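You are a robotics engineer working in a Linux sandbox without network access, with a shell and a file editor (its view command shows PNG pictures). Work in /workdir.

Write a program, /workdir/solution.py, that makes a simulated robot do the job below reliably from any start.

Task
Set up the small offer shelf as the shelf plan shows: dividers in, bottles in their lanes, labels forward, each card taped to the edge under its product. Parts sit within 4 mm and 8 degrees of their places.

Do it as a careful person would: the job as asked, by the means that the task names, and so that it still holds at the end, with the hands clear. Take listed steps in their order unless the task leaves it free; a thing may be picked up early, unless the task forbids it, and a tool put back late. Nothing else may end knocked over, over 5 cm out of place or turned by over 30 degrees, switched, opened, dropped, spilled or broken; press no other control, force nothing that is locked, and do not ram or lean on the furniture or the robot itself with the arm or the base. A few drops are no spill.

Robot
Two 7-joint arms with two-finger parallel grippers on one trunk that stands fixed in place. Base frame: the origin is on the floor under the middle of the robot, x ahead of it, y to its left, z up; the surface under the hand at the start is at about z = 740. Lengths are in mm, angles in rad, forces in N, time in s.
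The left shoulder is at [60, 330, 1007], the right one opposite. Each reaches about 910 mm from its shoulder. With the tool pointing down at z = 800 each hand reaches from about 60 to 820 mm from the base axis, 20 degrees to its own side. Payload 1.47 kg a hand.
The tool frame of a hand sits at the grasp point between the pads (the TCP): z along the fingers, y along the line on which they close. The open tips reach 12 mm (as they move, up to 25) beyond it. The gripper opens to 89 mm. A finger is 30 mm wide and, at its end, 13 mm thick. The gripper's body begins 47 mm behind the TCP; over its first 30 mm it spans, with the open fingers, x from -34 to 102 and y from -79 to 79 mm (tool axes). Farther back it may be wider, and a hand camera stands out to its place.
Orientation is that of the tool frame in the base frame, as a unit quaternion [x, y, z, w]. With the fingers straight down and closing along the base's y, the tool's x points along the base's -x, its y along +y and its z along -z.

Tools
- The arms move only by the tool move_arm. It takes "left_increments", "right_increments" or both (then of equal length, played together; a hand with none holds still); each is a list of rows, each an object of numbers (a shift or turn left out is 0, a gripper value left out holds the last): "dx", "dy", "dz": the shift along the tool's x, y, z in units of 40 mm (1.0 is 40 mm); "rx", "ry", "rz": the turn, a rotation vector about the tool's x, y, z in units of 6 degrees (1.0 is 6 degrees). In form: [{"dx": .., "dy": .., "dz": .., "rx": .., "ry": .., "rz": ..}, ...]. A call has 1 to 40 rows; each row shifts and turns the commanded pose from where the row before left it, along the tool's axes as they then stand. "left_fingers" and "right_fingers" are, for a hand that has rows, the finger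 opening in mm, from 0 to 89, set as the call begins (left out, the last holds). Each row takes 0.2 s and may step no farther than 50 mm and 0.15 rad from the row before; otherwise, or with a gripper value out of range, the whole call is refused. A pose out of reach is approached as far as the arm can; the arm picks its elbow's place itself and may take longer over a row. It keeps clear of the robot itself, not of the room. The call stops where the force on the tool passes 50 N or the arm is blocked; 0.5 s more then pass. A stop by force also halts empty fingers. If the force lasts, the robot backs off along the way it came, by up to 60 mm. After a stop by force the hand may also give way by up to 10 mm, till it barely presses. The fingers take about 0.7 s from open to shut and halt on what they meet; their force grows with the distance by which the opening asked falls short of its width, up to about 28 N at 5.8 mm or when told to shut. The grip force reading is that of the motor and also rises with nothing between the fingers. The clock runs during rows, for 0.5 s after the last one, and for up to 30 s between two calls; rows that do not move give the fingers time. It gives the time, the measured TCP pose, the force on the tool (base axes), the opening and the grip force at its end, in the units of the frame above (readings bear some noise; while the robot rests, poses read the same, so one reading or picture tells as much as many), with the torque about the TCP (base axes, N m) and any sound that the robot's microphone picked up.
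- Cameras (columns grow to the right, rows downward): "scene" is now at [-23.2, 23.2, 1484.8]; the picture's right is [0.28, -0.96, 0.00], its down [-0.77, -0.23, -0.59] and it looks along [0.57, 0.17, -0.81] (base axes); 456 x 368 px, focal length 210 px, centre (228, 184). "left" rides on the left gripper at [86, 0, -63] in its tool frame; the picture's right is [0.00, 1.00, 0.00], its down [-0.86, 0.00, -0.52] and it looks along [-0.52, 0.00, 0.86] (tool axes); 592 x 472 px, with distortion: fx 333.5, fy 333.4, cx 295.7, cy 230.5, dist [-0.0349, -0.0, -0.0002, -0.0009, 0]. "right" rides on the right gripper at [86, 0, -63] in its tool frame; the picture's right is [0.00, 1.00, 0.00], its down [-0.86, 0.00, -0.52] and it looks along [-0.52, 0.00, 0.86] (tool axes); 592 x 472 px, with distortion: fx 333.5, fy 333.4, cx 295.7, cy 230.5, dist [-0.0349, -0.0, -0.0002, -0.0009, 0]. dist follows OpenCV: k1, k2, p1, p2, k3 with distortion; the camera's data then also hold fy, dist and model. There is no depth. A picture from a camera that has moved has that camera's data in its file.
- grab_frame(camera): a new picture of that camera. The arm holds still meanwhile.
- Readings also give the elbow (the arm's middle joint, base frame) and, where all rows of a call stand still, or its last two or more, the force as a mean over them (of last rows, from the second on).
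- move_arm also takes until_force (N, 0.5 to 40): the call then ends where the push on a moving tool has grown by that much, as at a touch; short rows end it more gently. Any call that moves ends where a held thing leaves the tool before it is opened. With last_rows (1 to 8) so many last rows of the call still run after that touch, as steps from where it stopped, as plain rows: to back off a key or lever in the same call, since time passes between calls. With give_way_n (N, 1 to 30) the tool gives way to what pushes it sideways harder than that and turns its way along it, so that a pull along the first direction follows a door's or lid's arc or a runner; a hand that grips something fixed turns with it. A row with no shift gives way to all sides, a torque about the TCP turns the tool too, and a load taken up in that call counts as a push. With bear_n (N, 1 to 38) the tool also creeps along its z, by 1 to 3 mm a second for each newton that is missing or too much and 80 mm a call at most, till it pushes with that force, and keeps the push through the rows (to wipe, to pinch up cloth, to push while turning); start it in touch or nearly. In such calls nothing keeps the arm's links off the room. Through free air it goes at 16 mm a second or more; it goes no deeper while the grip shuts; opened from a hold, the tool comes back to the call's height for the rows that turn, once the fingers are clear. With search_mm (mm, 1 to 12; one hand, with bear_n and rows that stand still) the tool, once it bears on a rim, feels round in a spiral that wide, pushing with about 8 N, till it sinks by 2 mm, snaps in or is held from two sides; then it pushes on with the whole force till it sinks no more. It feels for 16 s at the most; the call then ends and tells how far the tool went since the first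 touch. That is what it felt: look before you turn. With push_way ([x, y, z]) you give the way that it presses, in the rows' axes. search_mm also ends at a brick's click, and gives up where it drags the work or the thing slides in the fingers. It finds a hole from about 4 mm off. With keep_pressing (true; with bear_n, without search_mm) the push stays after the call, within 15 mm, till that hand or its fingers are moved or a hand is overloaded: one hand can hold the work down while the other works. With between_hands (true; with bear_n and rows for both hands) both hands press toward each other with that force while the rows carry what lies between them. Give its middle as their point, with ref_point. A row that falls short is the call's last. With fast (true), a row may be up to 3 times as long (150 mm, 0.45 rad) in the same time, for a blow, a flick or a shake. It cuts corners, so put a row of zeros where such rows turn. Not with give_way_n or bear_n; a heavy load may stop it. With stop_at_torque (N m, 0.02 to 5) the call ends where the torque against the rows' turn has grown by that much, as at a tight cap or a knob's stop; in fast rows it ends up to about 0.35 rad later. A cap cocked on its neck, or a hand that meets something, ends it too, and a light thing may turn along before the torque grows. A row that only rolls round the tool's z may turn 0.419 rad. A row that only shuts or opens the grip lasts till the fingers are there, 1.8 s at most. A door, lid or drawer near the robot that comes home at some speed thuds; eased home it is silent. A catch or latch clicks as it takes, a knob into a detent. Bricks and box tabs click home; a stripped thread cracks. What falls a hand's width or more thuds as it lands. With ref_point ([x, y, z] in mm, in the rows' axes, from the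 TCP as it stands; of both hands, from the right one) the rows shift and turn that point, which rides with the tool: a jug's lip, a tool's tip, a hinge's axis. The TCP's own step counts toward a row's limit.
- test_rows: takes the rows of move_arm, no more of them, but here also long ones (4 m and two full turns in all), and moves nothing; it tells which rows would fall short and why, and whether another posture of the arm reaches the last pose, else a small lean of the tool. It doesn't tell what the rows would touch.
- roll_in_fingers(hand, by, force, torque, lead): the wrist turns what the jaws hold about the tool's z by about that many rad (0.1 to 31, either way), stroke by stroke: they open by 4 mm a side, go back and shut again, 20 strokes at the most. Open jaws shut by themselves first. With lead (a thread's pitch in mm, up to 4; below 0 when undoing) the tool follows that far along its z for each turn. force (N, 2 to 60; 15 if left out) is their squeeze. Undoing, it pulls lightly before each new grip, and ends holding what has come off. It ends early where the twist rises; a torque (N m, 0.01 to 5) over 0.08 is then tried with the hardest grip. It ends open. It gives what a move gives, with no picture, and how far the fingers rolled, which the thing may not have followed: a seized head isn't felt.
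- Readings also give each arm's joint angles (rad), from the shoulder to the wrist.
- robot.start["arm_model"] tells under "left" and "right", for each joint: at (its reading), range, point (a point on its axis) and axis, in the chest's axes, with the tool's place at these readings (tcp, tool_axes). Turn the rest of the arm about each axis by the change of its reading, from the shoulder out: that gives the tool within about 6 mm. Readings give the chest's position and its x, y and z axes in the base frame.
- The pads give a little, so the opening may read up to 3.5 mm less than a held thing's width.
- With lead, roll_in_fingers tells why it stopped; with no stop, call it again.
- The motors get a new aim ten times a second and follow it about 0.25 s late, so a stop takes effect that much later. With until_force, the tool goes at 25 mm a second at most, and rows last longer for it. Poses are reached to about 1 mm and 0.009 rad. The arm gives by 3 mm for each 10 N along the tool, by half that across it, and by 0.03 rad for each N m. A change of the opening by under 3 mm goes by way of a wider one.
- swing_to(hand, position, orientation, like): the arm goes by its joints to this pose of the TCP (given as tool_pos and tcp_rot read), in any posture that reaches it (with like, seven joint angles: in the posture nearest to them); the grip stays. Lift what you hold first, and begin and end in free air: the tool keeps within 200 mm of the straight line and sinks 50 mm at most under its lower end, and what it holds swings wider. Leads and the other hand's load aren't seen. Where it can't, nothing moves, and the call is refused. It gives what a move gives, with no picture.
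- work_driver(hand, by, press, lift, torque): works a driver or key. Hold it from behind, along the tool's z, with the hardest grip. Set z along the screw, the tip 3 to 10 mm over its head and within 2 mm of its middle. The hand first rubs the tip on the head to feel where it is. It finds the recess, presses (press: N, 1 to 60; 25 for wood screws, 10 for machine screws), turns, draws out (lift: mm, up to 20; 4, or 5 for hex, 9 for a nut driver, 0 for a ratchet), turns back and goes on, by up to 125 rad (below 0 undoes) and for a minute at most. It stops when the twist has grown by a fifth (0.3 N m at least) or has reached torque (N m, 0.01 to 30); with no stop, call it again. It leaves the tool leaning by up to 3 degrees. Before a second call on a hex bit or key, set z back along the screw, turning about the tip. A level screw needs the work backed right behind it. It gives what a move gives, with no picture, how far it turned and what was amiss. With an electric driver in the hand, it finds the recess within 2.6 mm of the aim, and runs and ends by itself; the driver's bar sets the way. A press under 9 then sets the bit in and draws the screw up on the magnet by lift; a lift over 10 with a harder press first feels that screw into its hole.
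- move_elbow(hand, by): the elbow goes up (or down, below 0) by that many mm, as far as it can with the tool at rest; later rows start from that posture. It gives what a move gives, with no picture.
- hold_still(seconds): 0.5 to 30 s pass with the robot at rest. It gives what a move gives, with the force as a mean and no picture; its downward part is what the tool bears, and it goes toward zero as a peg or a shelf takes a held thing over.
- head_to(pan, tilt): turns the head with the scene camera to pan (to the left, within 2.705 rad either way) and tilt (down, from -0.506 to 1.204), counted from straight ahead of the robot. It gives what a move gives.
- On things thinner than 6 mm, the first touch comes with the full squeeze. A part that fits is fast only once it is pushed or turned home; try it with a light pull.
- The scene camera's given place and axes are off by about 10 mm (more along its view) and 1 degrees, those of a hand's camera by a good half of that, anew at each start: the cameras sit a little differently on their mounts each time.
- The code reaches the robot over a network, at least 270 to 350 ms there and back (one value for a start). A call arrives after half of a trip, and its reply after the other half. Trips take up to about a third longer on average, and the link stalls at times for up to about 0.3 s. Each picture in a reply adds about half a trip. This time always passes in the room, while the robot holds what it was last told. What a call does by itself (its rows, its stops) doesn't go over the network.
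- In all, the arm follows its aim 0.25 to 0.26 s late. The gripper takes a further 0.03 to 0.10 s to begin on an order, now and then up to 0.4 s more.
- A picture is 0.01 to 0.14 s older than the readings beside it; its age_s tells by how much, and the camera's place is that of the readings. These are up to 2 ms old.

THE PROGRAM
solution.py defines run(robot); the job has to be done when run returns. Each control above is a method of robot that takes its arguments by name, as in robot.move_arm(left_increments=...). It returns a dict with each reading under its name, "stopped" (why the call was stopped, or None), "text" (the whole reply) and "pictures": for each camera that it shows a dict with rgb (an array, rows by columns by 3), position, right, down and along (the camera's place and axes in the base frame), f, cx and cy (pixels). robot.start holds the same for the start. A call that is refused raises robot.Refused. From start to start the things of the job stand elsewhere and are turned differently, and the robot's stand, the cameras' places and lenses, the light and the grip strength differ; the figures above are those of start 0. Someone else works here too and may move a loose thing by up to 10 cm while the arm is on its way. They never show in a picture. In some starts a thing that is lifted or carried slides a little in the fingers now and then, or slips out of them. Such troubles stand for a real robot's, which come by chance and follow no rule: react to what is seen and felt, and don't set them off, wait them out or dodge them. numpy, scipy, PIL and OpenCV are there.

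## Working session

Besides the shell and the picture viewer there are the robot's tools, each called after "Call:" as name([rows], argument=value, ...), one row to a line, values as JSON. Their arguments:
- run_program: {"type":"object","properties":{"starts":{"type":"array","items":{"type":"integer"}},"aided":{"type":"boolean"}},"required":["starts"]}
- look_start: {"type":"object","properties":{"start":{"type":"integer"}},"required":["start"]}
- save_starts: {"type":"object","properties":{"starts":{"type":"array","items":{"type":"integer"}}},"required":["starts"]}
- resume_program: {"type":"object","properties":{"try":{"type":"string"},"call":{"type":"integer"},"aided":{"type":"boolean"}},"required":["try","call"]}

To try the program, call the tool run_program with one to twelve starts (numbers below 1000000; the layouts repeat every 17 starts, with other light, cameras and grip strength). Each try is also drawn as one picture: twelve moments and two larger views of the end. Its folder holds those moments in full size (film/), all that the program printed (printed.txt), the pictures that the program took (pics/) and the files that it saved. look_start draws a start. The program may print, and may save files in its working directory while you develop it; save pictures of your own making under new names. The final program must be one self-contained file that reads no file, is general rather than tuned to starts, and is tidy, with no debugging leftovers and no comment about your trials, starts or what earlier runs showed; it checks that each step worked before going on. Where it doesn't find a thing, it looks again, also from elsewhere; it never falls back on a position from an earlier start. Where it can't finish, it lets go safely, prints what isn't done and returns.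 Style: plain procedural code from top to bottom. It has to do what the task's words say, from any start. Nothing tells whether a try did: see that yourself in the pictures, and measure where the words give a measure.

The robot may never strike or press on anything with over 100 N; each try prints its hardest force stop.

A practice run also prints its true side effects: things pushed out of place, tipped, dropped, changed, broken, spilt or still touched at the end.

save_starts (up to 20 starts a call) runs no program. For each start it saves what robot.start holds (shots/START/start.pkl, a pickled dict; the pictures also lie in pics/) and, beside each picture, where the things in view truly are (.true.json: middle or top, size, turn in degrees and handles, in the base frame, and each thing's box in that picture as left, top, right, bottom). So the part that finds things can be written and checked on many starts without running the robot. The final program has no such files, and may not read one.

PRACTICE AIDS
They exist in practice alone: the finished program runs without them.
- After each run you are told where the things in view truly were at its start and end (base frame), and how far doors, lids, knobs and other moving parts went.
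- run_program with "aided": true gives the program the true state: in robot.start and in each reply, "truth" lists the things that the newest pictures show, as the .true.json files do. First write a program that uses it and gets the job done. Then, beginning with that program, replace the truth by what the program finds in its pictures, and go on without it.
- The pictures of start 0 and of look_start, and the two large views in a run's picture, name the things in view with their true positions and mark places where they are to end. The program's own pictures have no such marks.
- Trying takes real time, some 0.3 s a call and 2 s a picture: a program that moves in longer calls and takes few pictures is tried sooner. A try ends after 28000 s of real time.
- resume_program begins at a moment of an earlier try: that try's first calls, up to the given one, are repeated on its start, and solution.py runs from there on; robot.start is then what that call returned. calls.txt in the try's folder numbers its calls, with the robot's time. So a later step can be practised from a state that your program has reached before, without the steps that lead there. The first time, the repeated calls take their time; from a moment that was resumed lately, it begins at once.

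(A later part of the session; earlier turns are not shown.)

```bash
cd /workdir; cat src/h_plan.py
```

```text
# ---------------------------------------------------------------- choosing a hand and a grasp

LIFT = {"bottle": 28.0, "divider": 45.0, "card": 28.0}
BOTTLE_DEPTHS = (121.0, 77.0)


def slot_place(index):
    return world.shelf @ upright(SLOT_X, PITCH * (2 - index), 43.0, np.pi / 2)


def bottle_place(lane, x):
    return world.shelf @ shift(x, PITCH * (1.5 - lane), 0)


def card_place(lane):
    return world.shelf @ shift(-0.8, PITCH * (1.5 - lane), 6.8)


def grasp_at(pads, width, cost, play=24.0, felt=8.0, skew=0.0):
    """A grasp from the pose of the pads' middle, whose z points back along the fingers.

    The fingers open by play beyond the width; the last felt mm of their tips find their room by touch.
    They come to a card turned by skew about its top edge, and set it square to themselves as they shut.
    """
    return SimpleNamespace(pose=pads @ shift(0, 0, 13) @ DOWN, width=width, cost=cost, play=play, felt=felt, skew=skew)


def face_grasps(offsets=(0,), leans=range(-40, 41, 10)):
    """Grasps on a divider's faces over its top edge."""
    return [grasp_at(shift(0, y, 12 * abs(lean) - 23) @ turn(0, 0, spin) @ turn(0, lean, 0), 5, abs(lean) / 2 + abs(y) / 100)
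            for y in offsets for spin in (np.pi / 2, -np.pi / 2) for lean in np.radians(leans)]


def grasps(thing, many):
    """The usual ways to grip a thing, or many more for one that is hemmed in."""
    if thing.kind == "card":
        return [grasp_at(shift(0, y, 6.8) @ turn(0, 0, spin), 0.9, (23 - play) / 20 + abs(y) / 30 - 4 * skew, play, skew=skew)
                for y in ((0, -15, 15, -24, 24, -32, 32) if many else (0,)) for play in (23.0, 11.0)
                for skew in (0, -0.08, -0.16, -0.25, -0.35)[:5 if many else 3] for spin in (np.pi / 2, -np.pi / 2)]
    if thing.kind == "divider":
        return face_grasps((0, -20, 20, -38, 38) if many else (0,))
    options = [grasp_at(shift(0, 0, 143 + 4 * abs(lean)) @ turn(0, 0, spin) @ turn(0, lean, 0) @ shift(x, 0, 0), 27,
                        abs(lean) / 2 + 0.15 * abs(np.sin(spin)) + abs(x) / 10, felt=3.0)
               for x in ((0, -6, 6) if many and stands(thing.pose) else (0,)) for spin in np.radians(range(0, 360, 15))
               for lean in np.radians((0, -10, -20, -30, -40, -48, 10, 20, 30))]
    if not stands(thing.pose):
        options += [grasp_at(shift(0, 0, z) @ turn(0, 0, spin) @ turn(0, lean, 0) @ shift(0, 0, 2 + 8.5 * abs(np.cos(lean))), width,
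                             0.3 + abs(z - 75) / 40 + (20 - play) / 20, play, felt=3.0)
                    for z in ((80, 55, 30, 100) if many else (80,)) for play in ((20.0, 11.0) if many else (20.0,))
                    for spin, width in ((0, 54), (np.pi, 54), (np.pi / 2, 36.6), (-np.pi / 2, 36.6))
                    for lean in np.radians((-35, -45, -55, -70, -90, -110, 35, 45, 55, 70, 90, 110))]
    return options


def odd_grasps(many):
    """Grasps on a fallen divider that do not serve to set it into a slot: across its edges, or from an end or its foot."""
    across = [grasp_at(shift(0, y, -27.5) @ turn(0, face * np.pi / 2, 0) @ turn(0, 0, spin) @ turn(0, lean, 0)
                       @ shift(0, 0, 7.5 + 12 * abs(lean)), 55, (38 - abs(y)) / 20 + (16 - play) / 10 + 4 * abs(lean), play, felt=20.0)
              for y in ((-38, 38, -20, 20, 0) if many else (-38, 38)) for play in ((16.0, 9.0) if many else (16.0,))
              for lean in ((0, -0.25, 0.25) if many else (0,)) for face in (-1, 1) for spin in (np.pi / 2, -np.pi / 2)]
    return across + [grasp_at(shift(0, end * 40, -30) @ turn(-end * angle, 0, 0) @ turn(0, 0, spin), 5, 0.3)
                     for end in (-1, 1) for angle in np.radians((75, 100, 125, 145, 180)) for spin in (np.pi / 2, -np.pi / 2)]


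def entry(thing, place, room):
    """Where a carried thing waits, and is looked at, before it goes straight into its place."""
    if thing.kind != "bottle":
        return place @ shift(-12, 0, 85) if thing.kind == "card" else shift(0, 0, 58) @ place
    before = shift(*world.shelf[:3, :3] @ (30 - apply(inverse(world.shelf), place[:3, 3])[0], 0, 55)) @ place
    free = gaps(carried(thing_balls(thing), [before]), room).min() > 5
    return before if free and over_deck(place[:3, 3]) else shift(0, 0, 28) @ place


def way_out(thing, place):
    """The level shift that takes a thing from under or against the shelf before it is lifted; a rack's slots are open-ended."""
    middle = apply(place, MIDDLE[thing.kind])
    if over_deck(middle) and middle[2] > world.shelf[2, 3]:
        return np.zeros(3)
    axes = [place[:3, 1]] if thing.kind == "divider" and stands(place) else world.shelf[:3, :2].T
    ways = (side * length * axis for length in (0, 12, 24, 45, 70, 100) for axis in axes for side in (-1, 1))
    balls, shelf = thing_balls(thing, place), as_room([box(world.shelf, (0, -POST_HALF, -200), (151, POST_HALF, 200))])
    return next((way for way in ways if gaps(balls + (*way, 0), shelf).min() > 8), np.zeros(3))


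def lift_off(thing, place):
    """The move that takes a thing clear of what it stands on or in."""
    return shift(*way_out(thing, place) + (0, 0, LIFT[thing.kind]))


def reach_for(hand, thing, place, grasp):
    """The tool's pose on a thing; a standing divider has play enough for a slight lean toward the shoulder."""
    pose = place @ turn(0, grasp.skew, 0) @ grasp.pose
    leaned = within_reach(hand, pose, (0, 0, 30), (0, 1, 2, 3, 4), 640) if thing.kind == "divider" and stands(place) else None
    return pose if leaned is None else leaned


def effort(hand, thing, place, grasp, room, taking):
    """How hard it is to take or leave a thing there with that grasp; infinite where it cannot be done."""
    pose = reach_for(hand, thing, place, grasp) if taking else place @ grasp.pose
    if pose[2, 2] > -0.3 or stretch(hand, pose) > 644:
        return np.inf
    moved = lift_off(thing, place) @ pose if taking else entry(thing, place, room) @ grasp.pose
    poses = [pose, pose @ shift(0, 0, -35), moved]
    longest = max(stretch(hand, each) for each in poses)
    balls = hand_balls(grasp.width + (grasp.play if taking else 12))
    balls[:, 2] = np.minimum(balls[:, 2], 18 - grasp.felt)
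    gap = gaps(carried(balls, poses), room).min()
    joints = easy_joints(hand, pose) if gap > 3 and longest < 644 else None
    if joints is None or gaps(link_balls(hand, joints), room).min() < 20:
        return np.inf
    snags = sum(distance(pose, snag) < 10 and angle_between(pose, snag) < 0.25 for snag in world.snags)
    return max(longest - 610, 0) / 50 + max(12 - gap, 0) / 15 + max(abs(joints[6]) - 2, 0) + 0.2 * abs(joints[4]) + 2 * snags


def costs_at(thing, place, options, taking):
    """What each of the options, a hand with a grasp, costs at the place; infinite where it does not work."""
    room = obstacles(thing)
    return np.array([effort(hand, thing, place, grasp, room, taking) + grasp.cost for hand, grasp in options])


def stopovers(thing, near):
    """Free places where a thing can be set down to be taken anew."""
    yaws = [turn(0, 0, yaw) for yaw in np.radians(range(0, 360, 30))]
    if thing.kind == "card":
        places = [card_place(world.lanes.index(thing.product)) @ shift(0, 0, 4)]
    elif thing.kind == "divider":
        spots = [slot_place(index) for index in (2, 1, 3, 0, 4)] + [slot_place(index) @ shift(0, 0, 12) for index in (1.5, 2.5, 0.5, 3.5)]
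        places = [spot @ yaw for spot in spots for yaw in yaws[::6]]
    else:
        spots = grid(range(-150, 151, 50), range(-150, 151, 50), (TABLE_Z,)) + (*near[:2], 0)
        spots = [spot for spot in spots if cv2.pointPolygonTest(world.table, tuple(spot[:2]), True) > 10]
        spots = [shift(*spot) for spot in sorted(spots, key=lambda spot: np.linalg.norm(spot - near))]
        places = [spot @ yaw for spot in [bottle_place(lane, 45) for lane in (1, 2, 0, 3)] + spots[:12] for yaw in yaws]
        if not stands(thing.pose):
            height = 18.3 if abs(thing.pose[2, 0]) > 0.7 else 27.0
            lying = upright(0, 0, height, 0) @ turn(0, np.pi / 2, 0) @ turn(0, 0, (height > 20) * np.pi / 2) @ shift(0, 0, -76)
            places += [spot @ yaw @ lying @ over for spot in spots for yaw in yaws for over in yaws[::6]]
    room, balls = obstacles(thing), thing_balls(thing)
    return [place for place in places if gaps(carried(balls, [shift(0, 0, 25) @ place]), room).min() > 12 * (thing.kind != "card")]


def plan_move(thing, goal, many=False):
    """The next legs toward the goal, best first, as (cost, hand, grasp, place): straight there or to a stopover."""
    options = list(itertools.product(HANDS, grasps(thing, many)))
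    taking = costs_at(thing, thing.pose, options, True)
    legs = []
    for end in [goal, goal @ turn(0, 0, np.pi)][:1 + (thing.kind == "divider")]:
        leaving = costs_at(thing, end, options, False)
        legs += [(cost, *option, end) for cost, option in zip(taking + leaving, options) if cost < np.inf]
    first, second = ([i for i in np.argsort(costs)[:40] if costs[i] < np.inf] for costs in (taking, leaving))
    if thing.kind != "card" and first and second and min([leg[0] for leg in legs], default=9) > 2:
        for place in stopovers(thing, middle_of(thing)):
            down = taking[first] + costs_at(thing, place, [options[i] for i in first], False)
            if down.min() < np.inf and stands(place):
                up = (leaving[second] + costs_at(thing, place, [options[i] for i in second], True)).min()
                wobbly = thing.kind == "divider" and place[2, 3] > goal[2, 3] + 5
                legs += [(1.5 + 4 * wobbly + down.min() + up, *options[first[down.argmin()]], place)] * int(up < np.inf)
            elif down.min() < np.inf and not any(stands(leg[3]) for leg in legs):
                leaned = [option for option in options if option[1].width > 30 and option[1].pose[2, 2] < -0.4]
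                up = costs_at(thing, place, leaned, True).min()
                legs += [(6 + down.min() + up, *options[first[down.argmin()]], place)] * int(up < np.inf)
            if len(legs) > 40:
                break
    if thing.kind == "divider" and not stands(thing.pose):
        inserting = {options[i][0] for i in second}
        options = list(itertools.product(HANDS, odd_grasps(many)))
        costs = costs_at(thing, thing.pose, options, True) + [4 + 3 * (OTHER[hand] not in inserting) for hand, _ in options]
        legs += [(cost, *option, None) for cost, option in zip(costs, options) if cost < np.inf]
    return sorted(legs, key=lambda leg: leg[0])


def can_carry(hand, thing, grasp, place):
    """Whether there is a free way from taking the thing to its place's entry."""
    start, room = lift_off(thing, thing.pose) @ reach_for(hand, thing, thing.pose, grasp), obstacles(thing)
    joints = easy_joints(hand, start)
    balls = np.vstack([hand_balls(grasp.width), thing_balls(thing, inverse(grasp.pose))])
    return joints is not None and route(hand, start, entry(thing, place, room) @ grasp.pose, joints, balls, room, 30.0) is not None


def fall_hazard(bottle):
    """A measure of what the bottle's fall from given points would do: by its height, and by what it would fall on or behind."""
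    others = np.array([middle_of(thing) for thing in world.things
                       if thing is not bottle and thing.pose is not None and thing.kind != "divider"]).reshape(-1, 3)
    to_shelf = inverse(world.shelf)

    def hazard(points):
        x, y, z = apply(to_shelf, points).T
        height = z + DECK_HEIGHT * ((x < 20) | (x > 135) | (np.abs(y) > 225) | (z < 0))
        nearness = np.clip(1.6 - np.linalg.norm(points[:, None, :2] - others[:, :2], axis=2) / 80, 0, 1)
        below = np.clip((points[:, None, 2] - others[:, 2]) / 80 + 0.3, 0, 1)
        return 1 + np.maximum(height - 30, 0) / 30 * (1 + ((x > 135) & (np.abs(y) < 270))) + 10 * (nearness * below).sum(1)

    return hazard


def low_way(hand, goal):
    """Poses that carry a bottle low over the table, round the other things, and up only beside the deck; or None."""
    start, room, balls, arm = world.aim[hand], obstacles(), balls_of(hand), other_arm(hand)
    steps = grid(range(-405, 406, 15), range(-405, 406, 15), (0,))
    steps = steps[np.argsort(np.linalg.norm(steps, axis=1))]
    poses, spots, hazard = placed_at(steps, [start]), load_pose(hand)[:3, 3] + steps, fall_hazard(world.load[hand])
    gap = np.concatenate([gaps(carried(balls, part), room, arm).min(1) for part in np.array_split(poses, 20)])
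    free = gap >= np.minimum(14, gap[0] + 0.1 * np.linalg.norm(steps, axis=1))
    free &= [stretch(hand, pose) < max(635, stretch(hand, start) + 1) for pose in poses]
    free &= [cv2.pointPolygonTest(world.table, tuple(spot[:2]), True) > -15 for spot in spots]
    free[0] = True
    poses, spots, tree = poses[free], spots[free], KDTree(steps[free])
    lengths, before = dijkstra(tree.sparse_distance_matrix(tree, 22.0), indices=0, return_predecessors=True)
    end = (goal @ inverse(world.grasp[hand].pose))[:3, 3]
    raised = np.column_stack([spots[:, :2], np.full(len(spots), end[2])])
    aboard = apply(world.shelf, np.clip(apply(inverse(world.shelf), raised), (25, -220, 0), (75, 220, 200)))
    costs = lengths + sum(np.linalg.norm(last - first, axis=1) * np.mean([hazard(part) for part in np.linspace(first, last, 8)], 0)
                          for first, last in itertools.pairwise([spots, raised, aboard, np.broadcast_to(end, spots.shape)]))
    for index in [index for index in np.argsort(costs)[:48:8] if costs[index] < costs[0]] + [0]:
        way = [index]
        while before[way[0]] > 0:
            way.insert(0, before[way[0]])
        track = follow(hand, poses[way], joints_of(hand))
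        if track and (index == 0 or gaps(np.array([link_balls(hand, q) for q in track]), room, arm).min() > 15):
            onward = route(hand, poses[index], goal, track[-1], balls, room, 20.0, hazard)
            if onward is not None:
                return list(poses[way]) + onward
    return None


def meetings(hand, goal):
    """Poses in the air at which the other hand can take a held divider by its top edge, each with that grasp."""
    thing, held, other, room = world.load[hand], world.grasp[hand], OTHER[hand], obstacles()
    ends = [(goal, 0), (goal @ turn(0, 0, np.pi), 0)] + [(place, 3) for place in stopovers(thing, goal[:3, 3])]
    holding, ranked = carried(hand_balls(held.width + 12), [held.pose])[0], []
    for grasp in face_grasps((0, -16, 16, -30, 30, -39, 39), (0, -20, 20, -35, 35)):
        taking = carried(hand_balls(grasp.width + grasp.play), [grasp.pose, grasp.pose @ shift(0, 0, -30)]).reshape(-1, 4)
        apart = (np.linalg.norm(taking[:, None, :3] - holding[:, :3], axis=2) - taking[:, None, 3] - holding[:, 3]).min()
        if apart > 5 and held.pose[:3, 2] @ grasp.pose[:3, 2] > -0.4:
            onward = min(effort(other, thing, end, grasp, room, False) + extra for end, extra in ends)
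            ranked += [(grasp.cost + onward + max(14 - apart, 0) / 15, grasp)] * int(onward < np.inf)
    for _, grasp in sorted(ranked, key=lambda each: each[0]):
        down, found = unit(held.pose[:3, 2] + grasp.pose[:3, 2]), []
        level = turn(*Rotation.align_vectors([(0, 0, -1)], [down])[0].as_rotvec()) @ shift(0, 0, 27.5)
        for spot, yaw in itertools.product(grid((340, 420), (-120, 0, 120), (960, 1060)), np.radians(range(0, 360, 20))):
            place = upright(*spot, yaw) @ level
            tools = place @ held.pose, place @ grasp.pose
            if SIDE[hand] * (tools[1] - tools[0])[1, 2] > 0.7 * np.linalg.norm((tools[1] - tools[0])[:3, 2]):
                joints = [easy_joints(*pair) for pair in zip((hand, other), tools)]
                if all(each is not None for each in joints) and gaps(carried(hand_balls(40), tools), room).min() > 40:
                    found.append((sum(abs(q[4]) / 3 + max(abs(q[6]) - 2, 0) for q in joints) + spot[2] / 500, place))
        for _, place in sorted(found, key=lambda each: each[0])[:3]:
            yield place, grasp
```

```bash
cd /workdir; cat src/i_handle.py src/j_job.py
```

```text
# ---------------------------------------------------------------- taking things

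def name_of(thing):
    return "divider" if thing.kind == "divider" else f"{thing.product} {thing.kind}"


def holds(hand):
    width = world.grasp[hand].width
    return max(width - 4.5, 0.45 * width) <= world.reading[hand + "_width"] <= 1.05 * width + 1.5


def check_hold(hand):
    if not holds(hand):
        raise RuntimeError(f"the {name_of(world.load[hand])} is not between the fingers")


def load_pose(hand):
    return pose_of(hand) @ inverse(world.grasp[hand].pose)


def backed_off(hand, pose):
    """The pose drawn back along the fingers, as far as the arm reaches."""
    poses = [pose @ shift(0, 0, -back) for back in (60, 50, 42, 35)]
    return next((each for each in poses if stretch(hand, each) < 642), poses[-1])


def grip(hand, thing, grasp, goal):
    """Goes in along the fingers and shuts them; the pads centre the thing and set it square to themselves."""
    world.snags.append(goal)
    near = goal @ shift(0, 0, -min(12 if thing.kind == "card" else 42, distance(world.aim[hand], goal)))
    must(glide(hand, near))
    settle(hand, near, 1.5)
    if grasp.width > 50 and thing.kind == "divider":
        if glide(hand, goal @ shift(0, 0, 5), 2.0, until_force=3):
            must(glide(hand, world.aim[hand] @ shift(0, 0, -3.5)))
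    else:
        stopped = glide(hand, goal, 5.0, until_force=5)
        short = apply(inverse(pose_of(hand)), goal[:3, 3])[2]
        must(stopped if short > (1.0 if thing.kind == "card" else 4.0) else None)
        settle(hand, goal @ shift(0, 0, min(-short - 1.2, 0)) if stopped else goal, 0.7 if thing.kind == "card" else 1.0)
    set_fingers(hand, 0)
    off = inverse(thing.pose @ grasp.pose) @ pose_of(hand)
    gripped = grasp.pose @ shift(off[0, 3], 0, off[2, 3]) @ turn(0, rotation_vector(off)[1], 0)
    world.load[hand], world.grasp[hand] = thing, SimpleNamespace(**{**vars(grasp), "pose": gripped})
    thing.views = []
    check_hold(hand)
    world.snags.pop()


def take(hand, thing, grasp):
    """Grips the thing and lifts it clear of what it stands on or in."""
    travel(hand, backed_off(hand, reach_for(hand, thing, thing.pose, grasp)), grasp.width + grasp.play)
    confirm(thing, [photograph(hand)])
    grip(hand, thing, grasp, reach_for(hand, thing, thing.pose, grasp))
    if way_out(thing, thing.pose).any():
        must(nudge(hand, way_out(thing, thing.pose) + (0, 0, 2), 3.0))
    must(nudge(hand, (0, 0, LIFT[thing.kind]), 8.0))
    check_hold(hand)


def inspect_load(hand, views):
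    """Finds from the views how the thing sits in the fingers now; gives how far it has slid, in mm."""
    thing, guess, pads = world.load[hand], load_pose(hand), pose_of(hand) @ shift(0, 0, 13)
    slack = np.array([20, 0.7, 20, 0.3, 0.3, 0.3] if thing.kind == "bottle" else [20, 0.7, 20, 0.01, 0.5, 0.01])
    if thing.kind != "bottle" and len(views) < 2 and world.grasp[hand].width < 50:
        return 0.0
    fast = refine(thing, views, guess, slack / 20, pads)
    spins = (0, 0.2, -0.2) if thing.kind == "bottle" else (0,)
    fit = best_fit(thing, views, [guess @ turn(0, 0, spin) for spin in spins], slack, pads, lead=0.04)
    if fit.share < 0.7:
        slid = [shift(0, 0, -down) @ pads @ turn(0, swing, 0) @ inverse(pads) @ guess
                for down in (0, 8, 16, 25) for swing in (0, 0.15, -0.15, 0.35, -0.35, 0.6, -0.6)]
        fit = best_fit(thing, views, slid, slack, pads, lead=0.08)
    note("load", thing, fit, guess)
    if fit.share < 0.45 or fit.expected.sum() < 50 or (len(views) < 2 and fit.share < fast.share + 0.05):
        return 0.0
    world.grasp[hand].pose = inverse(fit.pose) @ pose_of(hand)
    return distance(guess, fit.pose) + 50 * angle_between(guess, fit.pose)


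def hand_over(hand, goal):
    """Passes a divider that was picked up askew to the other hand, which grips it by the top edge."""
    thing, other = world.load[hand], OTHER[hand]
    inspect_load(hand, [photograph(hand)])
    for place, grasp in itertools.islice(meetings(hand, goal), 12):
        poses = way_to(hand, place @ world.grasp[hand].pose)
        if poses is not None:
            break
    else:
        raise RuntimeError("the hands find no place to meet")
    must(play(hand, poses, rest=3))
    check_hold(hand)
    travel(other, backed_off(other, load_pose(hand) @ grasp.pose), grasp.width + grasp.play)
    inspect_load(hand, [photograph(hand), photograph(other)])
    thing.pose = load_pose(hand)
    grip(other, thing, grasp, thing.pose @ grasp.pose)
    release(hand)
    return other


# ---------------------------------------------------------------- leaving things

def release(hand):
    set_fingers(hand, world.grasp[hand].width + 12)
    world.load[hand] = None
    must(glide(hand, backed_off(hand, world.aim[hand]), 12.0))


def stand_bottle(hand, place, watch):
    """Lowers the bottle until it stands, and again with a correction if it is not then in its place."""
    for tolerance in (2.2, 2.6, 6.0):
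        above = shift(0, 0, min(load_pose(hand)[2, 3] - place[2, 3], 24)) @ place @ world.grasp[hand].pose
        must(glide(hand, above))
        settle(hand, above, 0.9)
        if not nudge(hand, (0, 0, place[2, 3] + 6 - load_pose(hand)[2, 3]), 4.0, until_force=2.5):
            nudge(hand, (0, 0, -12), 1.0, until_force=2.5)
        check_hold(hand)
        inspect_load(hand, watch())
        miss = load_pose(hand)[:3, 3] - place[:3, 3]
        if np.linalg.norm(miss * (1, 1, 0.5)) < tolerance and angle_between(load_pose(hand), place) < 0.025 * tolerance:
            return
        must(nudge(hand, (0, 0, 10)))
    raise RuntimeError("the bottle does not come to stand in its place")


def insert_divider(hand, place, watch):
    """Lowers the divider into its slot, feeling for it a little to each side if it meets the deck."""
    glide(hand, shift(0, 0, 18) @ place @ world.grasp[hand].pose, 5.0, until_force=5)
    for across, along in ((0, 0), (0, 1.5), (0, -1.5), (1.2, 0), (-1.2, 0), (0, 3), (0, -3)):
        check_hold(hand)
        inspect_load(hand, watch())
        seated = place @ world.grasp[hand].pose
        above = shift(*place[:3, :3] @ (across, along, 15)) @ seated
        must(glide(hand, above, 8.0))
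        settle(hand, above, 0.6)
        nudge(hand, (0, 0, -19), 1.5, until_force=5)
        check_hold(hand)
        if pose_of(hand)[2, 3] - seated[2, 3] < 4:
            return
        must(nudge(hand, (0, 0, 5)))
    raise RuntimeError("the divider does not go into its slot")


def stick_card(hand, place, watch):
    """Brings the card's tape against the shelf's edge and presses it flat there."""
    for height in (14, 4, 4):
        above = place @ shift(-6, 0, height) @ world.grasp[hand].pose
        must(glide(hand, above, 8.0))
        settle(hand, above, 1.0)
        check_hold(hand)
        if inspect_load(hand, watch()) < 3 and height < 5:
            break
    before = place @ shift(-5, 0, 0) @ world.grasp[hand].pose
    tips = apply(before, grid((-15, 15), (0,), (25.1,)))[:, 2].min()
    before = shift(0, 0, max(world.shelf[2, 3] + 1.2 - tips, 0)) @ before
    settle(hand, before, 0.6)
    inward = place[:3, 0]
    if not nudge(hand, 11 * inward, 1.0, until_force=5):
        raise RuntimeError("the card does not meet the shelf's edge")
    if (pose_of(hand)[:3, 3] - before[:3, 3]) @ inward < 2:
        world.grasp[hand].pose = shift(0, 0, 1.5) @ world.grasp[hand].pose
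        raise RuntimeError("the card is held off the shelf's edge")
    must(nudge(hand, 2.5 * inward, 1.0, rest=3))
    for _ in range(3):
        twist = world.reading[hand + "_torque"][2]
        note("press", world.reading[hand + "_contact_force"], twist)
        if abs(twist) < 0.12:
            break
        must(glide(hand, world.aim[hand] @ turn(0, 0, -np.clip(0.04 * twist, -0.02, 0.02)), rest=3))
    must(nudge(hand, -1.5 * inward, 1.0))


def set_down(hand, place):
    """Carries the held thing to the place and lets it go there, while the other hand's camera watches."""
    thing = world.load[hand]
    goal = entry(thing, place, obstacles()) @ world.grasp[hand].pose
    rises = thing.kind == "bottle" and over_deck(place[:3, 3]) and not over_deck(load_pose(hand)[:3, 3])
    poses = low_way(hand, goal) if rises else None
    if poses is None:
        travel(hand, goal)
    else:
        must(play(hand, poses, rest=3))
    check_hold(hand)
    cameras = [hand]
    if look_at_face(OTHER[hand], thing, shift(0, 0, 25) @ place, 290.0) is not None:
        cameras.append(OTHER[hand])

    def watch():
        return [photograph(camera) for camera in cameras]

    if inspect_load(hand, watch()) > 8:
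        if effort(hand, thing, place, world.grasp[hand], obstacles(), False) == np.inf:
            raise RuntimeError(f"the {name_of(thing)} has slid too far in the fingers")
        must(glide(hand, entry(thing, place, obstacles()) @ world.grasp[hand].pose, 8.0))
    {"bottle": stand_bottle, "divider": insert_divider, "card": stick_card}[thing.kind](hand, place, watch)
    level = set_level(thing, load_pose(hand))
    thing.pose = load_pose(hand) if level is None else level
    release(hand)
    if thing.kind == "card":
        set_fingers(hand, 0)
        if holds(hand):
            world.load[hand] = thing
            raise RuntimeError(f"the {name_of(thing)} has stuck to a finger")
    confirm(thing, watch(), PLACED[thing.kind])


def retreat(hand):
    """Draws the hand back from whatever it has met."""
    if world.load[hand] is None:
        glide(hand, backed_off(hand, world.aim[hand]), 12.0)
        return
    if world.load[hand].kind == "card":
        nudge(hand, -8 * world.shelf[:3, 0], 2.0)
    nudge(hand, (0, 0, 25), 8.0)


def deliver(hand, wanted):
    """Sets the held thing down in the wanted place or, where that fails, at a stopover."""
    thing, tries = world.load[hand], 0
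    places = [wanted, wanted @ turn(0, 0, np.pi)] * 2 if thing.kind == "divider" else [wanted] * 2
    for place in places + stopovers(thing, load_pose(hand)[:3, 3]):
        if tries < 5 and effort(hand, thing, place, world.grasp[hand], obstacles(), False) < np.inf:
            try:
                return set_down(hand, place)
            except RuntimeError as trouble:
                if world.load[hand] is None or not holds(hand):
                    raise
                report(trouble)
                retreat(hand)
                park(OTHER[hand])
                tries += 1
    raise RuntimeError(f"no place is found for the {name_of(thing)}")


def press_card(thing, hands):
    """Presses the tape home with the shut fingertips, in the middle and toward both ends."""
    inward, room = world.shelf[:3, 0], obstacles(thing)
    for hand, lean, side in itertools.product(hands, (0.42, 0.3, 0.2, 0.55), (-1, 1)):
        tip = turn(0, -lean, 0) @ turn(0, 0, side * np.pi / 2) @ DOWN @ shift(0, -12 * side, -24.5)
        readies = [thing.pose @ shift(-12, y, -23) @ tip for y in (0, 29, -29)]
        start = readies[0] @ shift(0, 0, -60)
        if (all(easy_joints(hand, pose) is not None for pose in (start, *readies))
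                and gaps(carried(hand_balls(0), [start, *readies]), room).min() > 4 and way_to(hand, start) is not None):
            break
    else:
        report(f"the tape of the {name_of(thing)} cannot be pressed home")
        return
    park(OTHER[hand])
    travel(hand, start, 0)
    for ready in readies:
        must(glide(hand, ready, 12.0))
        if not nudge(hand, 32 * inward, 2.0, until_force=10):
            raise RuntimeError("the fingertips do not meet the card")
        must(glide(hand, ready, 6.0, rest=0))
    must(glide(hand, ready @ shift(0, 0, -70)))


# ---------------------------------------------------------------- the job

# How far a thing that was just set down, or is checked at the end, is expected to be from where it was left.
PLACED = {"bottle": np.array([10, 10, 0.4, 0.003, 0.003, 0.05]), "divider": np.array([1, 3, 5, 0.05, 0.03, 0.02]),
          "card": np.array([0.5, 10, 10, 0.2, 0.02, 0.02])}


def report(trouble):
    print(f"{world.reading['clock']:.0f} s: {trouble}")


def begin(robot):
    world.robot, world.reading = robot, robot.start
    load_arms(robot.start)
    world.aim = {hand: pose_of(hand) for hand in HANDS}
    world.opening = {hand: world.reading[hand + "_width"] for hand in HANDS}
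    world.load, world.grasp = dict.fromkeys(HANDS), dict.fromkeys(HANDS)
    world.mount = {camera: np.zeros(6) for camera in (*HANDS, "scene")}
    world.shelf, world.plan, world.stands, world.unseen, world.snags, world.cast = None, None, [], [], [], {}
    kinds = [("divider", None)] * 5 + [(kind, product) for kind in ("bottle", "bottle", "card") for product in PRODUCTS]
    world.things = [SimpleNamespace(kind=kind, product=product, searches=0, failures=0) for kind, product in kinds]
    for thing in world.things:
        lose(thing, np.array([500.0, 0, TABLE_Z]))


def lay_out():
    """Notes the places that the plan asks for, and the part of the table on which things are known to stand."""
    places = [("divider", None, slot_place(index)) for index in range(5)]
    places += [("bottle", product, bottle_place(lane, x)) for x in BOTTLE_DEPTHS for lane, product in enumerate(world.lanes)]
    places += [("card", product, card_place(lane)) for lane, product in enumerate(world.lanes)]
    world.places = [SimpleNamespace(kind=kind, product=product, pose=pose, failures=0) for kind, product, pose in places]
    spots = [each.pose[:2, 3] for each in world.things + world.places if each.pose is not None]
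    world.table = cv2.convexHull(np.array(spots, np.float32))


def sits(thing, place):
    if thing.pose is None or (thing.kind, thing.product) != (place.kind, place.product):
        return False
    off = inverse(place.pose) @ thing.pose
    off = off @ turn(0, 0, np.pi) if thing.kind == "divider" and off[0, 0] < 0 else off
    return np.abs(apply(off, MIDDLE[thing.kind]) - MIDDLE[thing.kind]).max() < 3.2 and angle_between(off, np.eye(4)) < 0.1


def open_places():
    return [place for place in world.places if not any(sits(thing, place) for thing in world.things)]


def next_move():
    """The thing to move next and its place: dividers from left to right, then bottles from the back, then cards."""
    moves = []
    for place in [place for place in open_places() if place.failures < 6]:
        earlier = world.places[:next(i for i, each in enumerate(world.places) if each is place)]
        if moves and (place.kind == "divider" or place.kind != moves[0][2].kind):
            continue
        if place.kind == "bottle" and any(each is move[2] for each in earlier for move in moves if each.product == place.product):
            continue
        for thing in world.things:
            alike = thing.pose is not None and (thing.kind, thing.product) == (place.kind, place.product)
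            if alike and not any(sits(thing, each) for each in earlier):
                x, y, z = apply(inverse(world.shelf), thing.pose[:3, 3])
                if thing.kind == "divider":
                    rank = min([leg[0] for leg in plan_move(thing, place.pose)], default=50) + 3 * any(sits(thing, each) for each in world.places)
                elif thing.kind == "bottle":
                    bars = place.pose[0, 3] < on_shelf(100, 0, 0)[0] and any(
                        each.kind == "bottle" and each.pose[1, 3] < place.pose[1, 3] - 50 for each in open_places())
                    rank = (15 * bars - 20 * (z > -50 or not stands(thing.pose)) - 5 * (x > 150 and y < 260)
                            + np.hypot(max(abs(x - 60) - 60, 0), max(abs(y) - DECK_HALF, 0)) / 100)
                else:
                    rank = -x / 100
                moves.append((rank + 25 * thing.failures, thing, place))
    return min(moves, key=lambda move: move[0], default=(0, None, None))[1:]


def choose_leg(thing, goal):
    """The best hand, grasp and end of the next leg for which there is a free way; None if there is none."""
    for many in (False, True):
        for _, hand, grasp, end in plan_move(thing, goal, many)[:8]:
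            park(OTHER[hand])
            start = backed_off(hand, reach_for(hand, thing, thing.pose, grasp))
            if way_to(hand, start, grasp.width + grasp.play) is not None and (end is None or can_carry(hand, thing, grasp, end)):
                return hand, grasp, end
    return None


def move_thing(thing, place):
    """Moves the thing one leg toward its place. False if no way is found."""
    if thing.kind != "divider" or not stands(thing.pose):
        study(thing)
    leg = choose_leg(thing, place.pose)
    if leg is None:
        return False
    hand, grasp, leg_end = leg
    take(hand, thing, grasp)
    if leg_end is None:
        hand, leg_end = hand_over(hand, place.pose), place.pose
        park(OTHER[hand])
    deliver(hand, leg_end)
    if thing.kind == "card" and sits(thing, place):
        press_card(thing, (hand, OTHER[hand]))
    return True


def recover(thing):
    """Empties the hands, setting down what they still hold, and draws them back; the thing is then looked for anew."""
    for hand in HANDS:
        near = pose_of(hand)[:3, 3]
        if world.load[hand] is not None:
            if holds(hand):
                nudge(hand, (0, 0, TABLE_Z + 10 - near[2]), 4.0, until_force=3)
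            lose(world.load[hand], near)
            set_fingers(hand, world.grasp[hand].width + 12)
            world.load[hand] = None
        if not is_parked(hand):
            retreat(hand)
            nudge(hand, (0, 0, np.clip(world.shelf[2, 3] + 200 - pose_of(hand)[2, 3], 0, 120)))
    if thing is not None and thing.pose is not None:
        lose(thing, middle_of(thing))


def inspect_shelf():
    """Checks all the things on the shelf from the front and from above."""
    views = []
    for y in (110, -110):
        views += look_round(50, y, ((-250, 0, 190), (-10, 0, 380)))
    review(views, PLACED)
    for thing, view in itertools.product(world.things, views):
        if thing.kind == "bottle" and thing.pose is not None:
            read_label(thing, view)


def run(robot):
    begin(robot)
    try:
        survey()
    except RuntimeError as trouble:
        report(trouble)
        print("Not done: nothing was set up.")
        return
    lay_out()
    inspected = False
    for _ in range(70):
        thing = place = None
        try:
            if lost_things():
                search()
            thing, place = next_move()
            if thing is None and inspected:
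                break
            inspected = thing is None
            if inspected:
                inspect_shelf()
            elif not move_thing(thing, place):
                report(f"no way is found to move the {name_of(thing)}")
                thing.failures += 1
                place.failures += 1
        except RuntimeError as trouble:
            report(trouble)
            recover(thing)
            if place is not None:
                thing.failures += 0.1
                place.failures += 1
    for hand in HANDS:
        poses = way_to(hand, park_pose(hand))
        if poses is not None:
            play(hand, poses)
    missing = [name_of(place) for place in open_places()]
    print("Not done, out of place: " + ", ".join(missing) if missing else "The shelf is set up.")
```

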